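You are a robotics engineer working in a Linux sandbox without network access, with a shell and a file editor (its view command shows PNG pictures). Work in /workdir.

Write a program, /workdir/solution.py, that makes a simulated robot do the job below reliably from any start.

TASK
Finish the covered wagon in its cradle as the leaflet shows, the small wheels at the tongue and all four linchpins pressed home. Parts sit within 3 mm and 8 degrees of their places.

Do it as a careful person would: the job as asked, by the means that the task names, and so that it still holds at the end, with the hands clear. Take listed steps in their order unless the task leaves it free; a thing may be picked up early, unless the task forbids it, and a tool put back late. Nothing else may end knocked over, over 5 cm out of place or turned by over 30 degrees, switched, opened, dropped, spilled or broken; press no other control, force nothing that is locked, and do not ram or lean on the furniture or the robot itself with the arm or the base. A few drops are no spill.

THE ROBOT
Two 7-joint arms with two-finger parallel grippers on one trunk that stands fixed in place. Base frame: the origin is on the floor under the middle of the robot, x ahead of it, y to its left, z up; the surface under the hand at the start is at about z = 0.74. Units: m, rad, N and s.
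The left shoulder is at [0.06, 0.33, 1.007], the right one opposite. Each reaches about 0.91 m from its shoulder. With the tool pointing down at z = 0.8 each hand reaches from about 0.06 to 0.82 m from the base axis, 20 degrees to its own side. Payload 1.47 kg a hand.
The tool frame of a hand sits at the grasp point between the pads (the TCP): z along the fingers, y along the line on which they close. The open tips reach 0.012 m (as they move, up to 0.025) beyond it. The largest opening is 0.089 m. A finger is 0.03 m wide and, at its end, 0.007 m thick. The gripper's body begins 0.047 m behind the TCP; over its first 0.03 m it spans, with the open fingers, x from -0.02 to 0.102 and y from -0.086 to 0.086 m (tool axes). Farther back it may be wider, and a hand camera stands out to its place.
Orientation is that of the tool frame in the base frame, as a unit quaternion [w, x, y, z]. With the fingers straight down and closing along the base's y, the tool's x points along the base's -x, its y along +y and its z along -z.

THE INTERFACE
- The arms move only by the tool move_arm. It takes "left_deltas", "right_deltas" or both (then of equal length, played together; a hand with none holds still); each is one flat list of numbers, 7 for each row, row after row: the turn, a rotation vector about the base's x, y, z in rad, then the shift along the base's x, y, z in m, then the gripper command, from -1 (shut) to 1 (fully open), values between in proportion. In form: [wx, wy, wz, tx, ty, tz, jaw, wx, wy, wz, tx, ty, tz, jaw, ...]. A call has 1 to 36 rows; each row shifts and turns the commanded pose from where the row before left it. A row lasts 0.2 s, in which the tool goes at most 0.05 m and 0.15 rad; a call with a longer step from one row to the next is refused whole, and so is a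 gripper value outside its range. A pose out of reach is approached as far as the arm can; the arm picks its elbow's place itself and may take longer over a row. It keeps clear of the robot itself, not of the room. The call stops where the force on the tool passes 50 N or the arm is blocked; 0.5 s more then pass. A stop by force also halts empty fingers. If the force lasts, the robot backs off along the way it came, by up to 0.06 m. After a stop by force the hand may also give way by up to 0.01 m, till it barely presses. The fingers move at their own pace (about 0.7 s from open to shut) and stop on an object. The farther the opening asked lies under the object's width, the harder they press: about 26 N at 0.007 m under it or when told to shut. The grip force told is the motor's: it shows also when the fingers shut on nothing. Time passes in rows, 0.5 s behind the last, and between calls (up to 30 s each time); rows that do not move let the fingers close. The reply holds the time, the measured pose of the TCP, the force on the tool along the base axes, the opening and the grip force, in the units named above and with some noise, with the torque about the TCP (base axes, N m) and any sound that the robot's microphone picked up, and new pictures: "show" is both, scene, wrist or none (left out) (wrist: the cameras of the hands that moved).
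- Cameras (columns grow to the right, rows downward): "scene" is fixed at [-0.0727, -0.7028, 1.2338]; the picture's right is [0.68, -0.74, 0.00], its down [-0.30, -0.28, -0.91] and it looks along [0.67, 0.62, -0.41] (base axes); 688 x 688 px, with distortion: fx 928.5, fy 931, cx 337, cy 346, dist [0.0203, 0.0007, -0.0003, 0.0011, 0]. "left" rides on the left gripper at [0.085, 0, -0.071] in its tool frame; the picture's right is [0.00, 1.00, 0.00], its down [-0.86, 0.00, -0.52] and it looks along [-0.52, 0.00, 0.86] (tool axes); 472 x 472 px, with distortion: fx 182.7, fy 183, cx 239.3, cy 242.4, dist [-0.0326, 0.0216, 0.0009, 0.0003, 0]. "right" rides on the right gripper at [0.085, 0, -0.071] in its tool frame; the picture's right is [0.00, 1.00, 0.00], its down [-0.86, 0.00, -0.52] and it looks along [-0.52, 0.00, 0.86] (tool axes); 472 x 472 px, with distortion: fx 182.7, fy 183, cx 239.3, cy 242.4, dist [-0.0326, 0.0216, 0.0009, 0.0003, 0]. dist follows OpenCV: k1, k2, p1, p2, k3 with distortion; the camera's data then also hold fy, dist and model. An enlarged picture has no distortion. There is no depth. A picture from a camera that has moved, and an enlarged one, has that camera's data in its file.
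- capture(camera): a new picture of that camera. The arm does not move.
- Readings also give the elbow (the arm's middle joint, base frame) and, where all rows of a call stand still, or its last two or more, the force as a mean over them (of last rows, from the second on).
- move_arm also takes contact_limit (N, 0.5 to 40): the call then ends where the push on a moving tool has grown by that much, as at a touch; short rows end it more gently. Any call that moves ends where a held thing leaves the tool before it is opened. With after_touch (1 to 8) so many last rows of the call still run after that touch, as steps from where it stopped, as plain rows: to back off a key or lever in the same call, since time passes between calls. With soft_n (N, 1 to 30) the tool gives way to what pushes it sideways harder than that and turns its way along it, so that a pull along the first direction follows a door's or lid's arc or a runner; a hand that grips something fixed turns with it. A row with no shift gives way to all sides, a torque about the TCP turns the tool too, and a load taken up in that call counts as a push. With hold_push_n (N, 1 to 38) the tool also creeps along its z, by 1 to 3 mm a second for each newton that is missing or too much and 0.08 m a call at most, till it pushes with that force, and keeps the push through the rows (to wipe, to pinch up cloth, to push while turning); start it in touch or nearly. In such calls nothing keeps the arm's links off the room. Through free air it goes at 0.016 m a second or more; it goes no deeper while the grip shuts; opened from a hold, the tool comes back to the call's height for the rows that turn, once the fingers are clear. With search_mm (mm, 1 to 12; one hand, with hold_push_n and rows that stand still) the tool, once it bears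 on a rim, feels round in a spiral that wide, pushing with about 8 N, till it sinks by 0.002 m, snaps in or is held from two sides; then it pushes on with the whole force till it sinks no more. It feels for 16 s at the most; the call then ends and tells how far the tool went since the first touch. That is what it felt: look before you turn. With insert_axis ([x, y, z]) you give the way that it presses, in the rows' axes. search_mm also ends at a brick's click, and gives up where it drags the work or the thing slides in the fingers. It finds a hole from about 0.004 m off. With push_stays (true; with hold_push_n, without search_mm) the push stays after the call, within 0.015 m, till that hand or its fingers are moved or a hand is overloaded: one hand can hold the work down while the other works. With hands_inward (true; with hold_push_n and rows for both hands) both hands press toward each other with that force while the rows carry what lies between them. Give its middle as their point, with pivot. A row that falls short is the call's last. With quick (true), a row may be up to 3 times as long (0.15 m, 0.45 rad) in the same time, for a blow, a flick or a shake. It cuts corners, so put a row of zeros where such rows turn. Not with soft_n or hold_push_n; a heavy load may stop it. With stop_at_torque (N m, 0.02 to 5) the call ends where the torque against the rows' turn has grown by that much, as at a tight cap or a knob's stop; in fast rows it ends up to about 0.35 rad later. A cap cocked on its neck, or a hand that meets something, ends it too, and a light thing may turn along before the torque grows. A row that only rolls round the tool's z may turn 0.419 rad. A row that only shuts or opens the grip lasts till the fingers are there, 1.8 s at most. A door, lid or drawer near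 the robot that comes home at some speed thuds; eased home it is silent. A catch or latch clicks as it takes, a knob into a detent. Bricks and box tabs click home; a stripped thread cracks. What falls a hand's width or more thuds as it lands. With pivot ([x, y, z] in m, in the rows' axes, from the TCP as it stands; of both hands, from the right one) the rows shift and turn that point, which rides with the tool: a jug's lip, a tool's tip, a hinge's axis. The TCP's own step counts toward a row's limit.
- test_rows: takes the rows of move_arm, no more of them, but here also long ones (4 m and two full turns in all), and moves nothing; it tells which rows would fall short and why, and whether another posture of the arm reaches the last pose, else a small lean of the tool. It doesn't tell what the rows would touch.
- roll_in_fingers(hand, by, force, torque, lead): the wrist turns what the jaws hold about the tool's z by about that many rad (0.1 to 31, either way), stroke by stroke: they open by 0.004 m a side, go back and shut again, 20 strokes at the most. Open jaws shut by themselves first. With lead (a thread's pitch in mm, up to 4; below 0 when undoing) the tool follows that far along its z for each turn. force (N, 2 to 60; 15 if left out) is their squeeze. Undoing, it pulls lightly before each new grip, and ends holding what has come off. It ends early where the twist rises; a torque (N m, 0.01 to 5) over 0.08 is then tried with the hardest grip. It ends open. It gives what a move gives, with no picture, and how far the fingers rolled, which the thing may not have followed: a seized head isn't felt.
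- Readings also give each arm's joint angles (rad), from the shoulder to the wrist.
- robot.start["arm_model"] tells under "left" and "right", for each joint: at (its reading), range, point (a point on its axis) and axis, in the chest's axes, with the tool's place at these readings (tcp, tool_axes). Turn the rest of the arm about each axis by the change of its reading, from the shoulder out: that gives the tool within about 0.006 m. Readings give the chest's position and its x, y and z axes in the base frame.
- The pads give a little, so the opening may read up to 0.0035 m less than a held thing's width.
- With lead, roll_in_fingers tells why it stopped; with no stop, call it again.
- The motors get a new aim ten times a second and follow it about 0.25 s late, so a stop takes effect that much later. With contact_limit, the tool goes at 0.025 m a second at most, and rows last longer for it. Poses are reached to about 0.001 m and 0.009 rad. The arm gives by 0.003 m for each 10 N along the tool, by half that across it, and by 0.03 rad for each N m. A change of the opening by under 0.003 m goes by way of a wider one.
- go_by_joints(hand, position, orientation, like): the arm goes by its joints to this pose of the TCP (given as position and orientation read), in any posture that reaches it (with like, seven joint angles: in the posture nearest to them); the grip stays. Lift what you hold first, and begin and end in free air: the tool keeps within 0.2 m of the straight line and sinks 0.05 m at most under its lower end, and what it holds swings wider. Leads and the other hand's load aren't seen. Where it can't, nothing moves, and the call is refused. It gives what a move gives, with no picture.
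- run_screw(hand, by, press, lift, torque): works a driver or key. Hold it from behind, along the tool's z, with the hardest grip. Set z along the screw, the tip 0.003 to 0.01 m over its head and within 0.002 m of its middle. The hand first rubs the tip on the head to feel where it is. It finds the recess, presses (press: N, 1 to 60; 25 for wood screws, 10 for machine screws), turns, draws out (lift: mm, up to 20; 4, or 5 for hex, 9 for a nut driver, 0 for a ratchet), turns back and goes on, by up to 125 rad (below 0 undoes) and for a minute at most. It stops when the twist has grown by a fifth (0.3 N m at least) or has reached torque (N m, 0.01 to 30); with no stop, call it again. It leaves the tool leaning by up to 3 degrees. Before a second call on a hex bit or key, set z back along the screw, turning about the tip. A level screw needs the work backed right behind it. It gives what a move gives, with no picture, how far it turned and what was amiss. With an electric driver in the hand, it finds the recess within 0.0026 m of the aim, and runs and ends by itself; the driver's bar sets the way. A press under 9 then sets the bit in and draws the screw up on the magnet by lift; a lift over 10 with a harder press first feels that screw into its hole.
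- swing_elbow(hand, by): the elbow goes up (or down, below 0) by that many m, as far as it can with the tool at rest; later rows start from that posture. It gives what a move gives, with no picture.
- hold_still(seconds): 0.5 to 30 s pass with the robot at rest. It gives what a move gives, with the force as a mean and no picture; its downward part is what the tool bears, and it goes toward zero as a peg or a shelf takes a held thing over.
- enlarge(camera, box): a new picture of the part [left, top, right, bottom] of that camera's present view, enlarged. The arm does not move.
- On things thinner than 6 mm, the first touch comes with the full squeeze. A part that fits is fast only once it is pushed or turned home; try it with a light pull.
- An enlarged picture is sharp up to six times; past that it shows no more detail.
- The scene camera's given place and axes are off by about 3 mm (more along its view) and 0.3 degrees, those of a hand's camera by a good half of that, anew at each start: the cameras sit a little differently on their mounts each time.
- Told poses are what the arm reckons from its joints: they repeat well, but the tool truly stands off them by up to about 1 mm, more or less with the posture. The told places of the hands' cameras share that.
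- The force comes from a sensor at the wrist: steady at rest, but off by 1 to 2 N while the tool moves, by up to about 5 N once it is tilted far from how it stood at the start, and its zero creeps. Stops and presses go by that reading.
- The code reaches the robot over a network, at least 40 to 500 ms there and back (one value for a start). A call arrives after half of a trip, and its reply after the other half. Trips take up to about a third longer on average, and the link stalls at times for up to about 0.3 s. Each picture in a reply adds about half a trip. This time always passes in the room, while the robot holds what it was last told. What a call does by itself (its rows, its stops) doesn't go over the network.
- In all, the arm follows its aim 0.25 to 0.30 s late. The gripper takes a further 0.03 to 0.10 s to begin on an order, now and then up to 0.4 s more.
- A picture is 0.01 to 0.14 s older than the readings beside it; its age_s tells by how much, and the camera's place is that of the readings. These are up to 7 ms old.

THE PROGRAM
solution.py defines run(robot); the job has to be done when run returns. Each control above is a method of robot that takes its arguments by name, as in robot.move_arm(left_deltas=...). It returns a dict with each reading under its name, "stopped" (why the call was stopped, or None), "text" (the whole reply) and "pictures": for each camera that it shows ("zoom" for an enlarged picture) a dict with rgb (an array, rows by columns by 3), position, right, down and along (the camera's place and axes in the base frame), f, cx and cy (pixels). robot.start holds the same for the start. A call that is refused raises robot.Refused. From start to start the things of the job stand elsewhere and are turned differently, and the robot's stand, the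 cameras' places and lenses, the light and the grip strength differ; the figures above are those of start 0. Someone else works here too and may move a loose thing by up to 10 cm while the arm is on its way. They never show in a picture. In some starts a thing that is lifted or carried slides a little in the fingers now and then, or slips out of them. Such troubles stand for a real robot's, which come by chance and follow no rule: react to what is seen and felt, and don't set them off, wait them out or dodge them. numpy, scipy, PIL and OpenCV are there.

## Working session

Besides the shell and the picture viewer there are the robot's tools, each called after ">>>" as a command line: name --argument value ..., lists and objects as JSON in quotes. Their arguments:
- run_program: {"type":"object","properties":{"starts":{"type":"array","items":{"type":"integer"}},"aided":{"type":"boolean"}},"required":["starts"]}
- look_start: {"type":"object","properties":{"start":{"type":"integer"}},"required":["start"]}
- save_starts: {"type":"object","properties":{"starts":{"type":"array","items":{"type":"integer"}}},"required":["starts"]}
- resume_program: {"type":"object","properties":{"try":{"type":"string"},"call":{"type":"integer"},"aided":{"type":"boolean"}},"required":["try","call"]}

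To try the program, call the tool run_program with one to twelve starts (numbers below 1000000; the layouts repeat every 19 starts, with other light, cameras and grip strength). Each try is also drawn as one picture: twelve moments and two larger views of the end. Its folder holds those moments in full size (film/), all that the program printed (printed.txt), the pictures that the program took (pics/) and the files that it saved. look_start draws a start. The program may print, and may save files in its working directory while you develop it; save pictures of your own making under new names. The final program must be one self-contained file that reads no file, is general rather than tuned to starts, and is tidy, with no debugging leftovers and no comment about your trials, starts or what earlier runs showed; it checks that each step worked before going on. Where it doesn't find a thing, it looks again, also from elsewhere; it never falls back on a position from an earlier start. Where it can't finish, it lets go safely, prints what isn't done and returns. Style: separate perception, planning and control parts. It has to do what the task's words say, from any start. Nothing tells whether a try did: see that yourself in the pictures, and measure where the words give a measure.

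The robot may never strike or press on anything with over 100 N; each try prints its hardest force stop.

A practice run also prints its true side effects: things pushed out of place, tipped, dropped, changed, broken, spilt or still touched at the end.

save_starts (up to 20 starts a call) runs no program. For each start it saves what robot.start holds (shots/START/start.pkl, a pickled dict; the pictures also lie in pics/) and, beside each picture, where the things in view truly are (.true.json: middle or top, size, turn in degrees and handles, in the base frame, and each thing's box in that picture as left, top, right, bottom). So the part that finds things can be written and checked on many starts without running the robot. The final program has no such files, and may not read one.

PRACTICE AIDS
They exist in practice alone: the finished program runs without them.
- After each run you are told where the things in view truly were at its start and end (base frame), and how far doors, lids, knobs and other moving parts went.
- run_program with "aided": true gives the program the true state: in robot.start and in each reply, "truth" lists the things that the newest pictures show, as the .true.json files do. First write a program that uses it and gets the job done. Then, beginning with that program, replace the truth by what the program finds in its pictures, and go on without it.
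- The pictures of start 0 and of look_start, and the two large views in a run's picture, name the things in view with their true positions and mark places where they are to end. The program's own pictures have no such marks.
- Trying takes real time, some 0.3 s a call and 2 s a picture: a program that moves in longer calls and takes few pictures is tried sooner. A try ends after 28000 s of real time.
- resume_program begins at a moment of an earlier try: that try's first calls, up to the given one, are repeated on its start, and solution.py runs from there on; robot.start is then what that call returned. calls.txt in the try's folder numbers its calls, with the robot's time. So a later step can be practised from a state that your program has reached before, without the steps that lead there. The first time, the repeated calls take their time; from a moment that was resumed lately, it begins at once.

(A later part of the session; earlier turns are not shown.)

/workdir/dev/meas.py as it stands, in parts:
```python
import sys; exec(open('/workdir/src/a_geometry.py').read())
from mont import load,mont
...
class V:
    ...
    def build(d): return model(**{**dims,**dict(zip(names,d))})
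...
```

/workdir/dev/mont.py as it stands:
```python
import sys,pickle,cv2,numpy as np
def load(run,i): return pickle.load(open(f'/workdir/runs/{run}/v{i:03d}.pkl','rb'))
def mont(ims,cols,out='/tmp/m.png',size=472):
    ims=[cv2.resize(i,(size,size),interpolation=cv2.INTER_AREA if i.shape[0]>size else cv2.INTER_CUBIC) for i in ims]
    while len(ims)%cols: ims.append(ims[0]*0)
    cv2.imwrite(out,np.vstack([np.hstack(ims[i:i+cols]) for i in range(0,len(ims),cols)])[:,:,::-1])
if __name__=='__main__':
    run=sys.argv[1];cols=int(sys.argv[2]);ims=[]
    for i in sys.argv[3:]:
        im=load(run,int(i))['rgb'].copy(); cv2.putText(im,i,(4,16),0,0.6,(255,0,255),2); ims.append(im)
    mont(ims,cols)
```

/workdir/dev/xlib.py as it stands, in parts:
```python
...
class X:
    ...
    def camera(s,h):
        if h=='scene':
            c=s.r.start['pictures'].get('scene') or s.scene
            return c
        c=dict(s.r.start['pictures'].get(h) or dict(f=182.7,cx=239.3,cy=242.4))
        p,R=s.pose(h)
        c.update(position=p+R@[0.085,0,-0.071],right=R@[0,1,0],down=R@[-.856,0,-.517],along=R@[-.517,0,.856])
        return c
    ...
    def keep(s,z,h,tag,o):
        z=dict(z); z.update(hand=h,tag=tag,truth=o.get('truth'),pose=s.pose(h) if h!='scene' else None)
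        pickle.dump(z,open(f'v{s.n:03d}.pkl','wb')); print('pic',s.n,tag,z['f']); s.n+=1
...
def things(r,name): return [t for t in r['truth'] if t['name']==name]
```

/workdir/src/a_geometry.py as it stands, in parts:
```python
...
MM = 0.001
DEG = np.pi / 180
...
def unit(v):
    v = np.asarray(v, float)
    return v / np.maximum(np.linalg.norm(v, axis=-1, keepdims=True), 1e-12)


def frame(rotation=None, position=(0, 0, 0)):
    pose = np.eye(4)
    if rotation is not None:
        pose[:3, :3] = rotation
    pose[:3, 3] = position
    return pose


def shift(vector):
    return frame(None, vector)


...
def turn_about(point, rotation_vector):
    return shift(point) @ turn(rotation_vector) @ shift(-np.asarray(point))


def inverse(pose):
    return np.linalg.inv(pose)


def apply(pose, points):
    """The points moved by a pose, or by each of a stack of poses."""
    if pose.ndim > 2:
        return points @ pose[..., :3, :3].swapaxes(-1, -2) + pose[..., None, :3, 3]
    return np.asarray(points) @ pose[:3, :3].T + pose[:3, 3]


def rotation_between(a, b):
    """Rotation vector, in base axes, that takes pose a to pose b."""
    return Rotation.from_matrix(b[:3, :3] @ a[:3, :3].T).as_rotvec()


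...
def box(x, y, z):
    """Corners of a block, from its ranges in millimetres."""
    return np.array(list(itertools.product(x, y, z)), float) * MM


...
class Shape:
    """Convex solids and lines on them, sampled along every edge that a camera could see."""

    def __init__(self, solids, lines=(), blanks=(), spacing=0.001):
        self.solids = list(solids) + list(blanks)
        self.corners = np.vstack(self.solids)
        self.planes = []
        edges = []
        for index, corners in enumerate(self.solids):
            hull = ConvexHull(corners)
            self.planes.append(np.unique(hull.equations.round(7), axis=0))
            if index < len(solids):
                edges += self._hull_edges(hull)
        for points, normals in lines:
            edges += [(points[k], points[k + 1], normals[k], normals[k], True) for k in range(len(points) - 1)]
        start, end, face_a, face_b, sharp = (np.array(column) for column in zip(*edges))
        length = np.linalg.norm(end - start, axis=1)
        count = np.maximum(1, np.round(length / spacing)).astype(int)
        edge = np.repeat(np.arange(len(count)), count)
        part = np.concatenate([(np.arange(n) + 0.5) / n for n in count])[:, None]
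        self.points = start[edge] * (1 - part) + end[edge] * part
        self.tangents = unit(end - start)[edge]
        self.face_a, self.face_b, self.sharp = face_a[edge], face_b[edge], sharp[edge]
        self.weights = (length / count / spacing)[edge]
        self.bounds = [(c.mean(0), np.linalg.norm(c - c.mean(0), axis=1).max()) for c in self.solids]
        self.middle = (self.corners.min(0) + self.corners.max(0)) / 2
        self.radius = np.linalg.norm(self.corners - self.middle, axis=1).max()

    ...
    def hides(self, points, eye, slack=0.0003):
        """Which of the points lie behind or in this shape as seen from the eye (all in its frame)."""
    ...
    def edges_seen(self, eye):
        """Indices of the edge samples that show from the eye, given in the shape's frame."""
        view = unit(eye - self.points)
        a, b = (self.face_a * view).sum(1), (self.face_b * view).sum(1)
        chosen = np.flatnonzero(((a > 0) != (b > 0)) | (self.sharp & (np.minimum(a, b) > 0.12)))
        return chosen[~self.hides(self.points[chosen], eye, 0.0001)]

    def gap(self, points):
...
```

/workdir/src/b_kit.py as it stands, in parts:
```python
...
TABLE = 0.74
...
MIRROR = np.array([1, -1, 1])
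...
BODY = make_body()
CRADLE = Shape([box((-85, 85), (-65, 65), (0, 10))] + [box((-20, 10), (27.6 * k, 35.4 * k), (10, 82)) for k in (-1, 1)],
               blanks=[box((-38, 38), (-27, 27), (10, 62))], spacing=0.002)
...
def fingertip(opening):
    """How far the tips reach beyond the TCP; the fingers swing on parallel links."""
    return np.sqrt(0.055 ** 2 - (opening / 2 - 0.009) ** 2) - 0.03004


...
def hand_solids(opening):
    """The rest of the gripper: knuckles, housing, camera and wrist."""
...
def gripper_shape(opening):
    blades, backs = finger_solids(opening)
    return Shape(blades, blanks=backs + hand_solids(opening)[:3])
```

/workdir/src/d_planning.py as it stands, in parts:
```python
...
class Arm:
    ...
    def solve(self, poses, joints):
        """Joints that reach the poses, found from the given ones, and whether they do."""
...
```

```bash
cd /workdir; cat > src/c_perception.py <<'E'


# ======================================================================================
# Perception
# ======================================================================================

def camera_pose(picture):
    axes = np.transpose([picture[key] for key in ("right", "down", "along")])
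    return frame(Rotation.from_matrix(axes).as_matrix(), picture["position"])


class View:
    """One picture of a hand's camera, with the gripper that stands in its way."""

    def __init__(self, picture, offset, tool, opening):
        self.camera = camera_pose(picture) @ shift(offset)
        self.eye, self.focal = self.camera[:3, 3], picture["f"]
        self.lens = np.array([[self.focal, 0, picture["cx"]], [0, self.focal, picture["cy"]], [0, 0, 1]])
        self.matrix = self.lens @ inverse(self.camera)[:3]
        self.gripper = (gripper_shape(round(opening, 4)), tool)
        self.rgb = cv2.GaussianBlur(picture["rgb"].astype(np.float32), (0, 0), 0.8)
        self.size = len(self.rgb)
        gx, gy = (cv2.Scharr(self.rgb, -1, *order, scale=1 / 32) for order in ((1, 0), (0, 1)))
        level = cv2.dilate(self.rgb.max(2), np.ones((9, 9), np.uint8)) + 15
        self.structure = np.dstack([(a * b).mean(2) / level ** 2 for a, b in ((gx, gx), (gx, gy), (gy, gy))])

    def project(self, points):
        """Pixels and depths of points."""
        seen = points @ self.matrix[:, :3].T + self.matrix[:, 3]
        depth = np.maximum(seen[..., 2], 1e-3)
        return seen[..., :2] / depth[..., None], depth

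    def spot(self, pixel, height):
        """The point at this height that shows at the pixel."""
        ray = self.camera[:3, :3] @ np.linalg.solve(self.lens, [*pixel, 1])
        return self.eye + ray * (height - self.eye[2]) / min(ray[2], -1e-3)

    def shows(self, points, screens=()):
        """Which points lie in the picture and behind none of the screens, given as (shape, pose)."""
        pixels = self.project(points)[0]
        shown = ((pixels > 2) & (pixels < self.size - 3)).all(1)
        for shape, pose in screens:
            back = inverse(pose)
            shown[shown] = ~shape.hides(apply(back, points[shown]), apply(back, self.eye))
        return shown

    def crossings(self, pixels, normals, reach):
        """Offsets and strengths (0 to 1) of the edges that cross each line through a pixel along its normal."""
        steps = np.arange(-reach - 1, reach + 2)
        grid = (pixels[:, None] + steps[:, None] * normals[:, None]).astype(np.float32)
        xx, xy, yy = np.moveaxis(cv2.remap(self.structure, grid, None, cv2.INTER_LINEAR), 2, 0)
        across = xx * normals[:, :1] ** 2 + 2 * xy * normals[:, :1] * normals[:, 1:] + yy * normals[:, 1:] ** 2
        slope = np.sqrt(np.maximum(across, 0))
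        before, here, after = slope[:, :-2], slope[:, 1:-1], slope[:, 2:]
        energy = np.maximum(0, across - 4 * (xx + yy - across))[:, 1:-1] * ((here >= before) & (here > after))
        nudge = np.clip((after - before) / np.maximum(4 * here - 2 * before - 2 * after, 1e-9), -0.5, 0.5)
        return steps[1:-1] + nudge, energy / (energy + 0.03 ** 2)


class Edges:
    """The edges that a shape should show in a view, and the edges that the picture has near them."""

    def __init__(self, shape, pose, view, screens, reach):
        index = shape.edges_seen(apply(inverse(pose), view.eye))
        self.scale = view.focal / view.project(apply(pose, shape.middle))[1]
        stride = max(1, int(2 / (shape.spacing * self.scale)), len(index) // 900)
        index = index[::stride]
        index = index[view.shows(apply(pose, shape.points[index]), screens)]
        points = apply(pose, shape.points[index])
        self.pixels, depth = view.project(points)
        rates = (view.matrix[:2, :3] - self.pixels[:, :, None] * view.matrix[2, :3]) / depth[:, None, None]
        along = (rates @ (shape.tangents[index] @ pose[:3, :3].T)[:, :, None])[..., 0]
        normals = unit(along[:, ::-1] * (1, -1))
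        self.lengths = shape.weights[index] * shape.spacing * stride * np.linalg.norm(along, axis=1) / self.scale
        by_shift = (normals[:, None] @ rates)[:, 0]
        self.rates = np.hstack([by_shift, np.cross(points - apply(pose, shape.middle), by_shift)])
        self.offsets = self.strengths = np.zeros((0, 1))
        if len(index):
            self.offsets, self.strengths = view.crossings(self.pixels, normals, int(min(reach * self.scale, 80)) + 2)

    def matches(self, motion, blur):
        """For each edge point after the motion: how well it is met, its miss, and the miss to be expected."""
        sigma = np.hypot(blur * self.scale, 0.6)
        misses = self.offsets - (self.rates @ motion)[:, None]
        votes = self.strengths ** 2 * np.exp(-0.5 * (misses / sigma) ** 2)
        return votes.max(1), (votes * misses).sum(1) / (votes.sum(1) + 1e-9), sigma


class Fit:
    """Where a shape was found: its pose, the share of its edges that were met, and their length."""

    def __init__(self, pose, support, length):
        self.pose, self.support, self.length = pose, support, length


def leeway(shifts, turns, axes=np.eye(3)):
    """Stiffness that ties a fit to its first guess, from the spreads (mm, degrees) along the given axes."""
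    both = np.kron(np.eye(2), axes)
    return both @ np.diag(np.r_[np.multiply(shifts, MM), np.multiply(turns, DEG)] ** -2.0) @ both.T


def fit(shape, guess, views, stiffness, reach, finest, screens=(), start=None):
    """Moves a shape until its edges lie on those of the pictures, looking ever less far for them."""
    pose = guess if start is None else start
    levels = max(2, int(np.log(reach / finest) / np.log(1.7)) + 2)
    for blur in np.geomspace(reach, finest, levels):
        sets = [Edges(shape, pose, view, [*screens, *([view.gripper] if view.gripper else [])], 3 * blur)
                for view in views]
        middle = apply(pose, shape.middle)
        strayed = np.r_[middle - apply(guess, shape.middle), rotation_between(guess, pose)]
        motion = np.zeros(6)
        for _ in range(5):
            curvature, pull = stiffness.copy(), -stiffness @ (strayed + motion)
            for edges in sets:
                met, miss, sigma = edges.matches(motion, blur)
                weights = edges.lengths / 0.003 * met / sigma ** 2
                curvature += edges.rates.T @ (edges.rates * weights[:, None])
                pull += edges.rates.T @ (weights * miss)
            motion += np.linalg.solve(curvature, pull)
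        pose = shift(motion[:3]) @ turn_about(middle, motion[3:]) @ pose
    length = sum(edges.lengths.sum() for edges in sets)
    met = sum(edges.lengths @ edges.matches(motion, finest)[0] for edges in sets)
    return Fit(pose, met / max(length, 1e-6), length)
E
sed -i 's/        self.solids = list(solids) + list(blanks)/        self.solids, self.spacing = list(solids) + list(blanks), spacing/' src/a_geometry.py
cat > dev/off.py <<'E'
import glob,pickle,time,sys,os
for f in sorted(glob.glob('/workdir/src/*.py')): exec(compile(open(f).read(),f,'exec'))
from mont import mont
np.set_printoptions(precision=2,suppress=True,linewidth=190)
RUNS={int(d.split('start')[1]):d for d in glob.glob('/workdir/runs/00[89]_start*')};RUNS=dict(sorted(RUNS.items()))
def raw(run,i): return pickle.load(open(f'{run}/v{i:03d}.pkl','rb'))
def allraw(run): return [pickle.load(open(f,'rb')) for f in sorted(glob.glob(run+'/v*.pkl'))]
def truth(run): return pickle.load(open(run+'/truth.pkl','rb'))['truth']
def cradle(run):
    b=[t for t in truth(run) if t['name']=='wagon body'][0]['centre'];return shift([b[0]+0.011,b[1],TABLE])
def split(run):
    R=allraw(run);n=len(R)
    return dict(right=dict(look=R[0:2],fing=R[n-14:n-11],tiles=R[4:n-14]+R[n-11:n-9]),left=dict(look=R[2:4],fing=R[n-5:n-2],tiles=R[n-9:n-5]+R[n-2:]))
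def draw(view,items,screens=(),gamma=0.7):
    im=(255*(view.rgb/255.)**gamma).astype('u1')
    for sh,T in items:
        e=Edges(sh,T,view,list(screens)+([view.gripper] if view.gripper else []),0.001)
        m=e.matches(np.zeros(6),0.0002)[0]
        for p,k in zip(e.pixels,m): cv2.circle(im,(int(p[0]*16),int(p[1]*16)),10,(0,255,0) if k>0.3 else(255,0,255),-1,cv2.LINE_AA,4)
    return im
E
cat > dev/t_cal.py <<'E'
from off import *
ims=[]
for s,run in RUNS.items():
    C=cradle(run);out=f'{s:2d}'
    for h,d in split(run).items():
        for r in d['fing']:
            v=View(r['picture'],np.zeros(3),r['tool'],r['opening']);sh,T=v.gripper;v.gripper=None
            f=fit(sh,T,[v],leeway([4,4,4],[.01,.01,.01]),0.003,0.0001)
            off=-v.camera[:3,:3].T@(f.pose-T)[:3,3];out+=f' {(off*1000).round(1)} {f.support:.2f}'
            if s in(0,9):ims.append(draw(v,[(sh,f.pose)]))
        r=d['look'][1];v=View(r['picture'],np.zeros(3),r['tool'],r['opening']);t=time.time()
        f=fit(BODY,C,[v],leeway([5,5,5],[.01,.01,.01]),0.003,0.0002,[(CRADLE,C)])
        out+=f' W {(-v.camera[:3,:3].T@(f.pose-C)[:3,3]*1000).round(1)} {f.support:.2f} |'
        if s in(0,9):ims.append(draw(v,[(BODY,f.pose)],[(CRADLE,f.pose)]))
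    print(out)
mont(ims,4,size=420)
E
cd dev; time python3 t_cal.py
```

```text
 0 [-2.4 -0.5 -2.7] 0.30 [-2.4 -0.7 -3. ] 0.44 [ 3.5 -0.3 -2.5] 0.16 W [-0.9  0.6 -4. ] 0.54 | [-0.7  0.9  2.6] 0.30 [-0.8  0.   3.2] 0.39 [-0.9 -1.3  3.2] 0.17 W [-0.2  2.   1.5] 0.52 |
 1 [-0.1 -0.5 -0.2] 0.28 [-0.3 -0.9  0.3] 0.41 [-0.3 -2.1  2. ] 0.17 W [ 1.8 -0.5 -1.8] 0.53 | [-0.9 -1.1 -1.7] 0.25 [-1.  -1.7 -2.1] 0.37 [-1.1 -2.9 -1.4] 0.17 W [-0.7  0.7 -3.9] 0.56 |
 3 [-0.1  0.2  3. ] 0.32 [-0.1  0.   3.4] 0.46 [-0.1 -1.2  3.4] 0.18 W [2.1 1.9 0.2] 0.55 | [-1.3  0.6 -0.8] 0.31 [-1.5  0.1 -0.6] 0.50 [-1.5 -0.5  0.6] 0.20 W [-0.3 -0.  -2.7] 0.59 |
 4 [-0.9  0.4 -2.1] 0.34 [-0.8  0.3 -1.9] 0.51 [-0.8 -0.7  0.7] 0.15 W [ 0.2  1.4 -3.7] 0.57 | [0.9 1.7 0.2] 0.30 [ 0.7  1.  -0.2] 0.42 [ 0.6 -0.   0.4] 0.18 W [ 1.7  2.  -0.3] 0.50 |
 5 [-2.   0.1 -0.4] 0.28 [-2.  -0.1 -0.8] 0.42 [ 4.3 -1.6 -3.2] 0.16 W [-0.8  0.2 -2.5] 0.57 | [3.4 0.5 3.6] 0.28 [3.3 0.1 3.2] 0.38 [-2.9 -1.6  2.6] 0.20 W [4.6 0.5 2.7] 0.48 |
 6 [ 2.5 -0.5  1.1] 0.31 [ 2.3 -0.8  1.1] 0.43 [-0.8 -2.2  0.4] 0.10 W [ 3.3  0.4 -0.5] 0.54 | [-1.3  1.9  0.6] 0.30 [-1.3  1.2  0.3] 0.38 [-1.4  0.1  1. ] 0.16 W [-0.9  2.  -0.7] 0.53 |
 7 [-0.5  1.1  1.1] 0.33 [-0.6  0.9  1.1] 0.49 [-0.6  0.1  2. ] 0.18 W [ 0.2 -0.  -1.9] 0.58 | [ 1.6 -0.5  1.8] 0.33 [ 1.6 -0.8  1.8] 0.48 [ 1.6 -1.8  2.3] 0.18 W [ 1.6 -0.9 -0.5] 0.59 |
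 8 [-2.   0.6  0.9] 0.30 [-1.9  0.5  0.8] 0.46 [-1.9 -0.7  1.6] 0.17 W [-1.1 -0.6 -0.7] 0.59 | [ 0.8 -0.4  1.2] 0.32 [ 0.8 -1.3  0.1] 0.43 [ 0.8 -2.1  1.4] 0.18 W [ 0.1 -1.6 -0.6] 0.46 |
 9 [1.6 0.3 0.7] 0.32 [ 1.5 -0.7 -0. ] 0.47 [ 1.6 -1.8  0.5] 0.15 W [ 0.4 -0.3 -1.1] 0.52 | [ 1.5 -1.6 -0. ] 0.28 [ 1.2 -2.4 -0.6] 0.38 [ 1.1 -3.5  0.2] 0.22 W [ 0.3 -1.1 -1.8] 0.50 |
10 [-0.4 -0.5  3.5] 0.32 [-0.3 -0.7  3.4] 0.41 [-0.2 -2.1  3.9] 0.18 W [-1.8  0.9  2.8] 0.57 | [ 1.3 -0.2  4.5] 0.33 [ 1.  -1.3  4.5] 0.38 [ 0.9 -2.6  4.5] 0.18 W [ 0.9 -0.6  3.6] 0.52 |
11 [ 1.8 -2.1 -0.2] 0.29 [ 1.9 -3.  -1.1] 0.40 [ 1.9 -3.8  0.7] 0.16 W [ 3.1 -0.5 -1.6] 0.47 | [ 0.6 -0.7 -0. ] 0.28 [ 0.5 -1.2 -0.1] 0.41 [ 0.4 -2.3  0.7] 0.20 W [ 1.8 -2.  -0.6] 0.57 |
12 [-0.1 -1.1  2.2] 0.31 [-0.1 -1.7  2.6] 0.39 [-0.1 -3.2  2.2] 0.15 W [0.4 0.5 1.3] 0.52 | [-1.4  1.9  0.9] 0.28 [-1.5  0.2  2.1] 0.40 [-1.6 -0.8  2.9] 0.18 W [-0.2  2.4  2.1] 0.53 |
13 [ 2.  -0.1  3.5] 0.31 [ 1.8 -1.2  2.5] 0.38 [-4.3  0.4 -2.7] 0.12 W [2.2 1.3 3.1] 0.47 | [ 0.8 -0.8 -0.9] 0.28 [ 0.7 -1.5 -1.4] 0.41 [ 0.6 -2.6 -1. ] 0.15 W [ 0.  -0.  -2.8] 0.49 |
16 [-1.9 -1.7 -0.3] 0.30 [-1.7 -1.7 -0.5] 0.44 [-1.7 -2.9  0.3] 0.15 W [-0.8 -1.  -2.9] 0.49 | [-2.2  0.7  0.5] 0.29 [-2.2 -0.1  0.8] 0.36 [-2.3 -1.4  0.8] 0.18 W [-1.7  2.6 -1.2] 0.50 |
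17 [ 0.   0.4 -0. ] 0.30 [ 0.  -0.5 -0.6] 0.43 [-0.1 -1.5  1.3] 0.17 W [ 1.8 -0.1 -2.3] 0.48 | [-1.9  0.6  3. ] 0.31 [-1.9 -0.2  2.8] 0.45 [-2.9 -1.6  2.2] 0.20 W [-1.5 -0.5  0.6] 0.54 |
real	0m8.777s
user	0m8.790s
sys	0m0.169s
```

View /tmp/m.png

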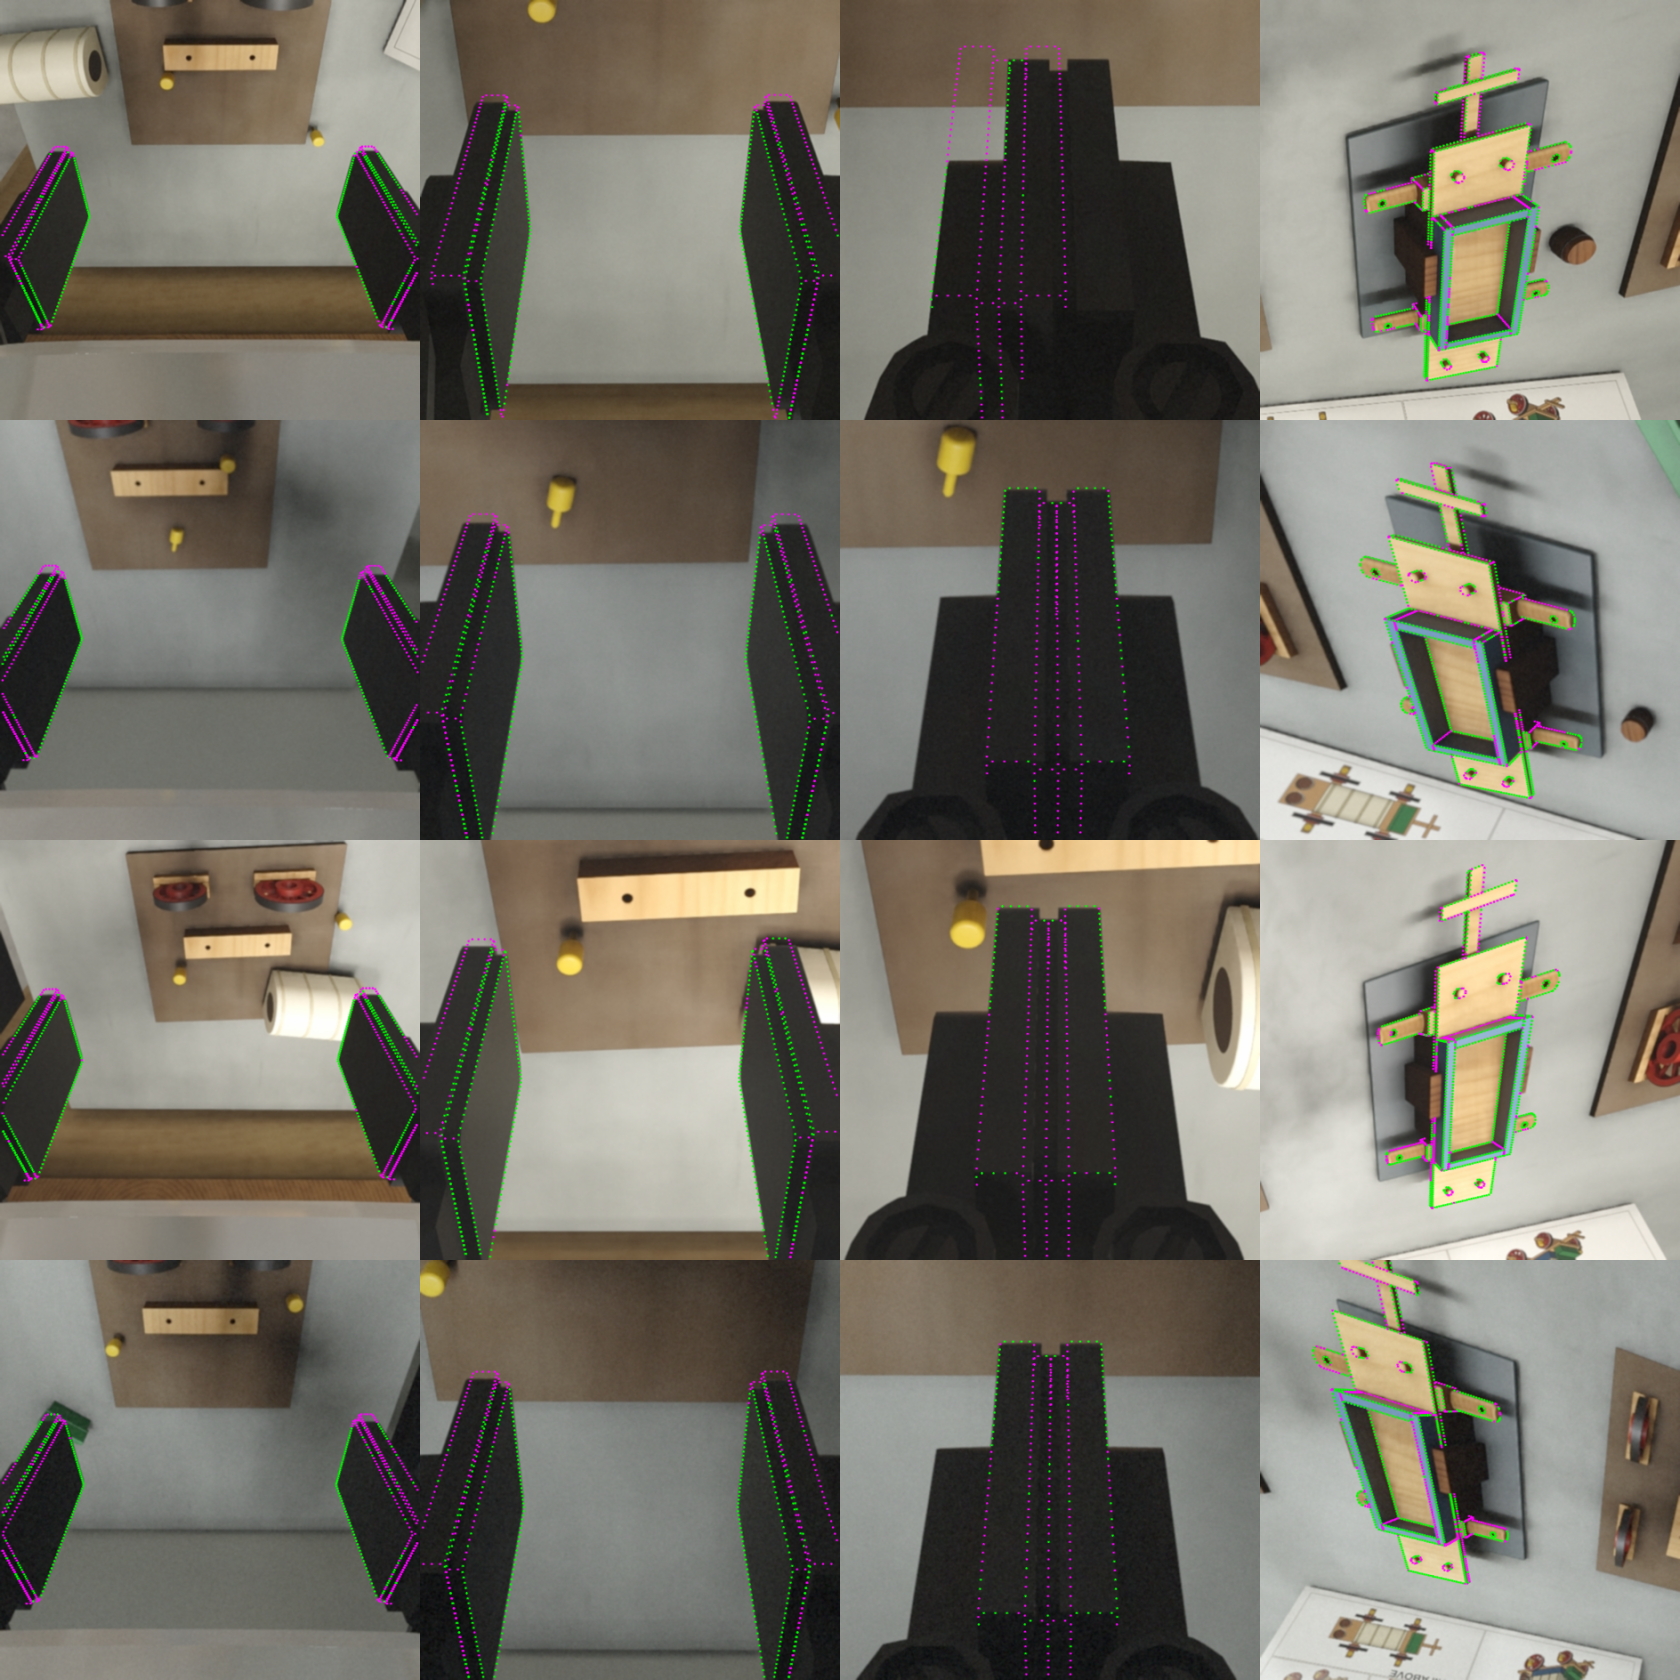

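```bash
cd /workdir; python3 - <<'E'
s=open('/workdir/src/a_geometry.py').read()
s=s.replace('''    """Convex solids and lines on them, sampled along every edge that a camera could see."""

    def __init__(self, solids, lines=(), blanks=(), spacing=0.001):
        self.solids, self.spacing = list(solids) + list(blanks), spacing
''','''    """Convex solids and lines on them, sampled along every edge that a camera could see.

    Blanks are solids that only hide things. Of a dark shape only the outline shows.
    """

    def __init__(self, solids, lines=(), blanks=(), spacing=0.001, dark=False):
        self.solids, self.spacing, self.dark = list(solids) + list(blanks), spacing, dark
''')
s=s.replace('''        return chosen[~self.hides(self.points[chosen], eye, 0.0001)]
''','''        chosen = chosen[~self.hides(self.points[chosen], eye, 0.0001)]
        if self.dark:
            chosen = chosen[~self.hides(self.points[chosen], 2 * self.points[chosen] - eye, 0.00002)]
        return chosen
''')
open('/workdir/src/a_geometry.py','w').write(s)
s=open('/workdir/src/c_perception.py').read()
s=s.replace("        index = index[view.shows(apply(pose, shape.points[index]), screens)]\n","        self.index = index = index[view.shows(apply(pose, shape.points[index]), screens)]\n")
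open('/workdir/src/c_perception.py','w').write(s)
s=open('/workdir/src/b_kit.py').read()
s=s.replace("blanks=backs + hand_solids(opening)[:3])","blanks=backs + hand_solids(opening)[:3], dark=True)")
open('/workdir/src/b_kit.py','w').write(s)
E
cat > dev/dims.py <<'E'
from off import *
from scipy.spatial import cKDTree
import inspect
def defaults(f): return {k:v.default for k,v in inspect.signature(f).parameters.items() if v.default is not inspect._empty}
def measure(build,groups,fixed=(),sched=(2,1.5,1,.7,.5,.35,.25,.2,.15,.15),warm=2,prior=1.0,dims=None):
    """groups: dict(items=[(view,args,pose,screens)],stiff=6x6,centre) ; one common motion per group"""
    D=dims or defaults(build);names=[k for k in D if k not in fixed];d0=np.array([D[k] for k in names],float);d=d0.copy();n=len(d)
    for g in groups: g['M']=np.eye(4)
    for it,blur in enumerate(sched):
        cache={}
        def model(args):
            if args not in cache:
                mk=lambda d:build(*args,**{**D,**dict(zip(names,d))});sh=mk(d);DP=np.zeros((n,len(sh.points),3))
                if it>=warm:
                    for k in range(n):
                        o=mk(d+1e-3*np.eye(n)[k]);dd,j=cKDTree(np.c_[o.points,np.abs(o.tangents)*1e-4]).query(np.c_[sh.points,np.abs(sh.tangents)*1e-4]);DP[k]=(o.points[j]-sh.points)/1e-3*(dd<1e-5)[:,None]
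                cache[args]=sh,DP
            return cache[args]
        H=np.eye(n)/prior**2;b=-(d-d0)/prior**2;keep=[];sup=[]
        for g in groups:
            A=np.zeros((n+6,n+6));r=np.zeros(n+6);c=apply(g['M'],g['centre'])
            A[n:,n:]=g['stiff'];r[n:]=-g['stiff']@np.r_[c-g['centre'],rotation_between(np.eye(4),g['M'])]
            for v,args,T,scr in g['items']:
                sh,DP=model(args);T=g['M']@T
                e=Edges(sh,T,v,[(a,g['M']@p) for a,p in scr]+([v.gripper] if v.gripper else []),3*blur*MM)
                if not len(e.index):continue
                met,miss,sig=e.matches(np.zeros(6),blur*MM);w=e.lengths/0.003*met/sig**2;G=e.rates[:,:3]
                J=np.c_[np.einsum('kni,ni->nk',DP[:,e.index]@T[:3,:3].T,G),G,np.cross(apply(T,sh.points[e.index])-c,G)]
                A+=J.T@(J*w[:,None]);r+=J.T@(w*miss);sup.append(e.lengths@met/e.lengths.sum())
            K=np.linalg.inv(A[n:,n:]);H+=A[:n,:n]-A[:n,n:]@K@A[n:,:n];b+=r[:n]-A[:n,n:]@K@r[n:];keep.append((K,A[n:,:n],r[n:],c))
        x=np.linalg.solve(H,b)*(it>=warm);d+=x
        for g,(K,B,r,c) in zip(groups,keep):
            y=K@(r-B@x);g['M']=shift(y[:3])@turn_about(c,y[3:])@g['M']
    sd=np.sqrt(np.diag(np.linalg.inv(H)))
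    print(', '.join(f'{k}={a:.2f}'+('?' if s>0.2 else '') for k,a,s in zip(names,d,sd)),'support',np.mean(sup).round(3))
    return {**D,**dict(zip(names,map(float,d)))}
E
cat > dev/t_fing.py <<'E'
from dims import *
def fing(w,px=15,pm=15,pt=2,pz=1.5,pb=38,qx=16,qt=6,sx=16,st=12,sz=17,y0=0,z0=0,z1=0,y1=0):
    k=(w-0.0889)/0.0889;y,z=w/2/MM+y0+y1*k,fingertip(w)/MM+z0+z1*k
    bl=[box((-pm,px),(y,y+pt),(z-pb,z-pz)),box((-qx,qx),(y+pt,y+qt),(z-38,z)),box((-sx,sx),(y+qt,y+st),(z-38,z-sz))]
    return Shape(bl+[c*MIRROR for c in bl],blanks=hand_solids(w)[:3],dark=True)
G=[]
for s,run in RUNS.items():
    for h,d in split(run).items():
        it=[]
        for r in d['fing']:
            v=View(r['picture'],np.zeros(3),r['tool'],r['opening']);v.gripper=None;it.append((v,(round(r['opening'],4),),r['tool'],[]))
        G.append(dict(items=it,stiff=leeway([1.5]*3,[.2]*3),centre=v.eye,name=(s,h)))
D=measure(fing,G,fixed=('z0','sx','qx','px'),sched=(3,2.5,2,1.5,1,.7,.5,.35,.25,.2,.15,.15,.1,.1),warm=3)
O=np.array([np.r_[-g['items'][0][0].camera[:3,:3].T@(apply(g['M'],g['centre'])-g['centre'])*1000,g['items'][0][0].camera[:3,:3].T@rotation_between(np.eye(4),g['M'])/DEG] for g in G])
print(O.mean(0),O.std(0));print(sorted({a[1] for g in G for a in g['items']}))
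mont([draw(v,[(fing(*a,**D),g['M']@T)]) for g in G[:2] for v,a,T,_ in g['items']],3,size=472)
E
cd dev; time python3 t_fing.py
```

```text
pm=16.51, pt=1.17, pz=-2.47, pb=34.93, qt=6.29, st=11.92, sz=17.88, y0=1.36, z1=0.21, y1=1.44 support 0.711
[-0.19 -1.77  0.82 -0.03 -0.03  0.06] [1.23 0.87 1.8  0.05 0.15 0.12]
[(0.0,), (0.0395,), (0.0396,), (0.0397,), (0.0399,), (0.04,), (0.0401,), (0.0402,), (0.0403,), (0.0404,), (0.0405,), (0.0406,), (0.0887,), (0.0888,), (0.0889,)]
real	0m12.597s
user	0m12.237s
sys	0m0.452s
```

View /tmp/m.png

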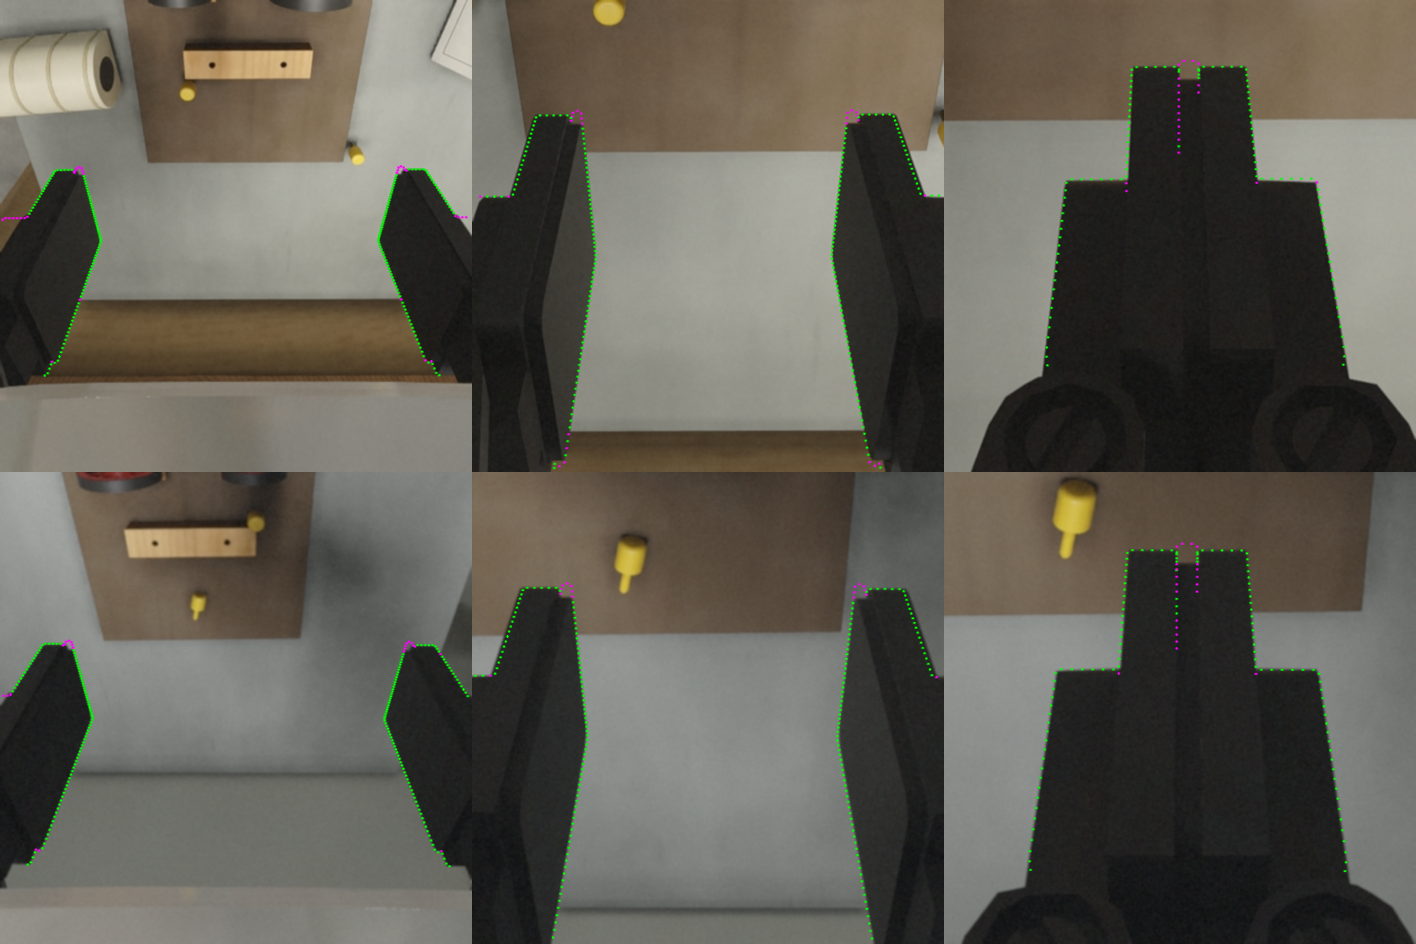

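```bash
cd /workdir/dev; sed -i 's/px=15,pm=15,pt=2,pz=1.5,pb=38,qx=16,qt=6,sx=16,st=12,sz=17,/px=15,pm=15,pt=1.1,pz=1.5,pb=38,qx=16,qt=6.3,sx=16,st=12,sz=17.5,/; s/fixed=(.z0.,.sx.,.qx.,.px.),sched=(3,2.5,2,1.5,1,.7,.5,.35,.25,.2,.15,.15,.1,.1),warm=3/fixed=eval(sys.argv[1]),sched=(3,2.5,2,1.5,1,.7,.5,.5,.35,.35,.25,.2,.15,.15,.1,.1,.1),warm=4/' t_fing.py; python3 t_fing.py "('y0','y1','sx','qx','px','pm')" | head -2;  python3 t_fing.py "('sx','y0')" | head -2; python3 t_fing.py "('y0','y1','sx')" | head -2
```

```text
pt=1.13, pz=-1.89, pb=34.31, qt=6.48, st=11.57, sz=17.49, z0=-3.34?, z1=0.35 support 0.644
[-0.18  0.21  0.42  0.01 -0.03  0.05] [1.18 0.85 1.76 0.06 0.15 0.11]
px=13.29, pm=14.56, pt=1.10, pz=-2.65, pb=38.00?, qx=17.08, qt=6.04, st=11.68, sz=16.19, z0=-4.06?, z1=0.38, y1=0.04 support 0.698
[-0.2  -0.2   0.24  0.01 -0.04  0.06] [1.23 0.87 1.77 0.05 0.14 0.12]
px=13.20, pm=14.66, pt=1.06, pz=-2.73, pb=38.00?, qx=17.06, qt=6.01, st=11.63, sz=16.21, z0=-4.12?, z1=0.37 support 0.674
[-0.2  -0.14  0.28  0.   -0.04  0.06] [1.22 0.87 1.77 0.05 0.14 0.12]
```

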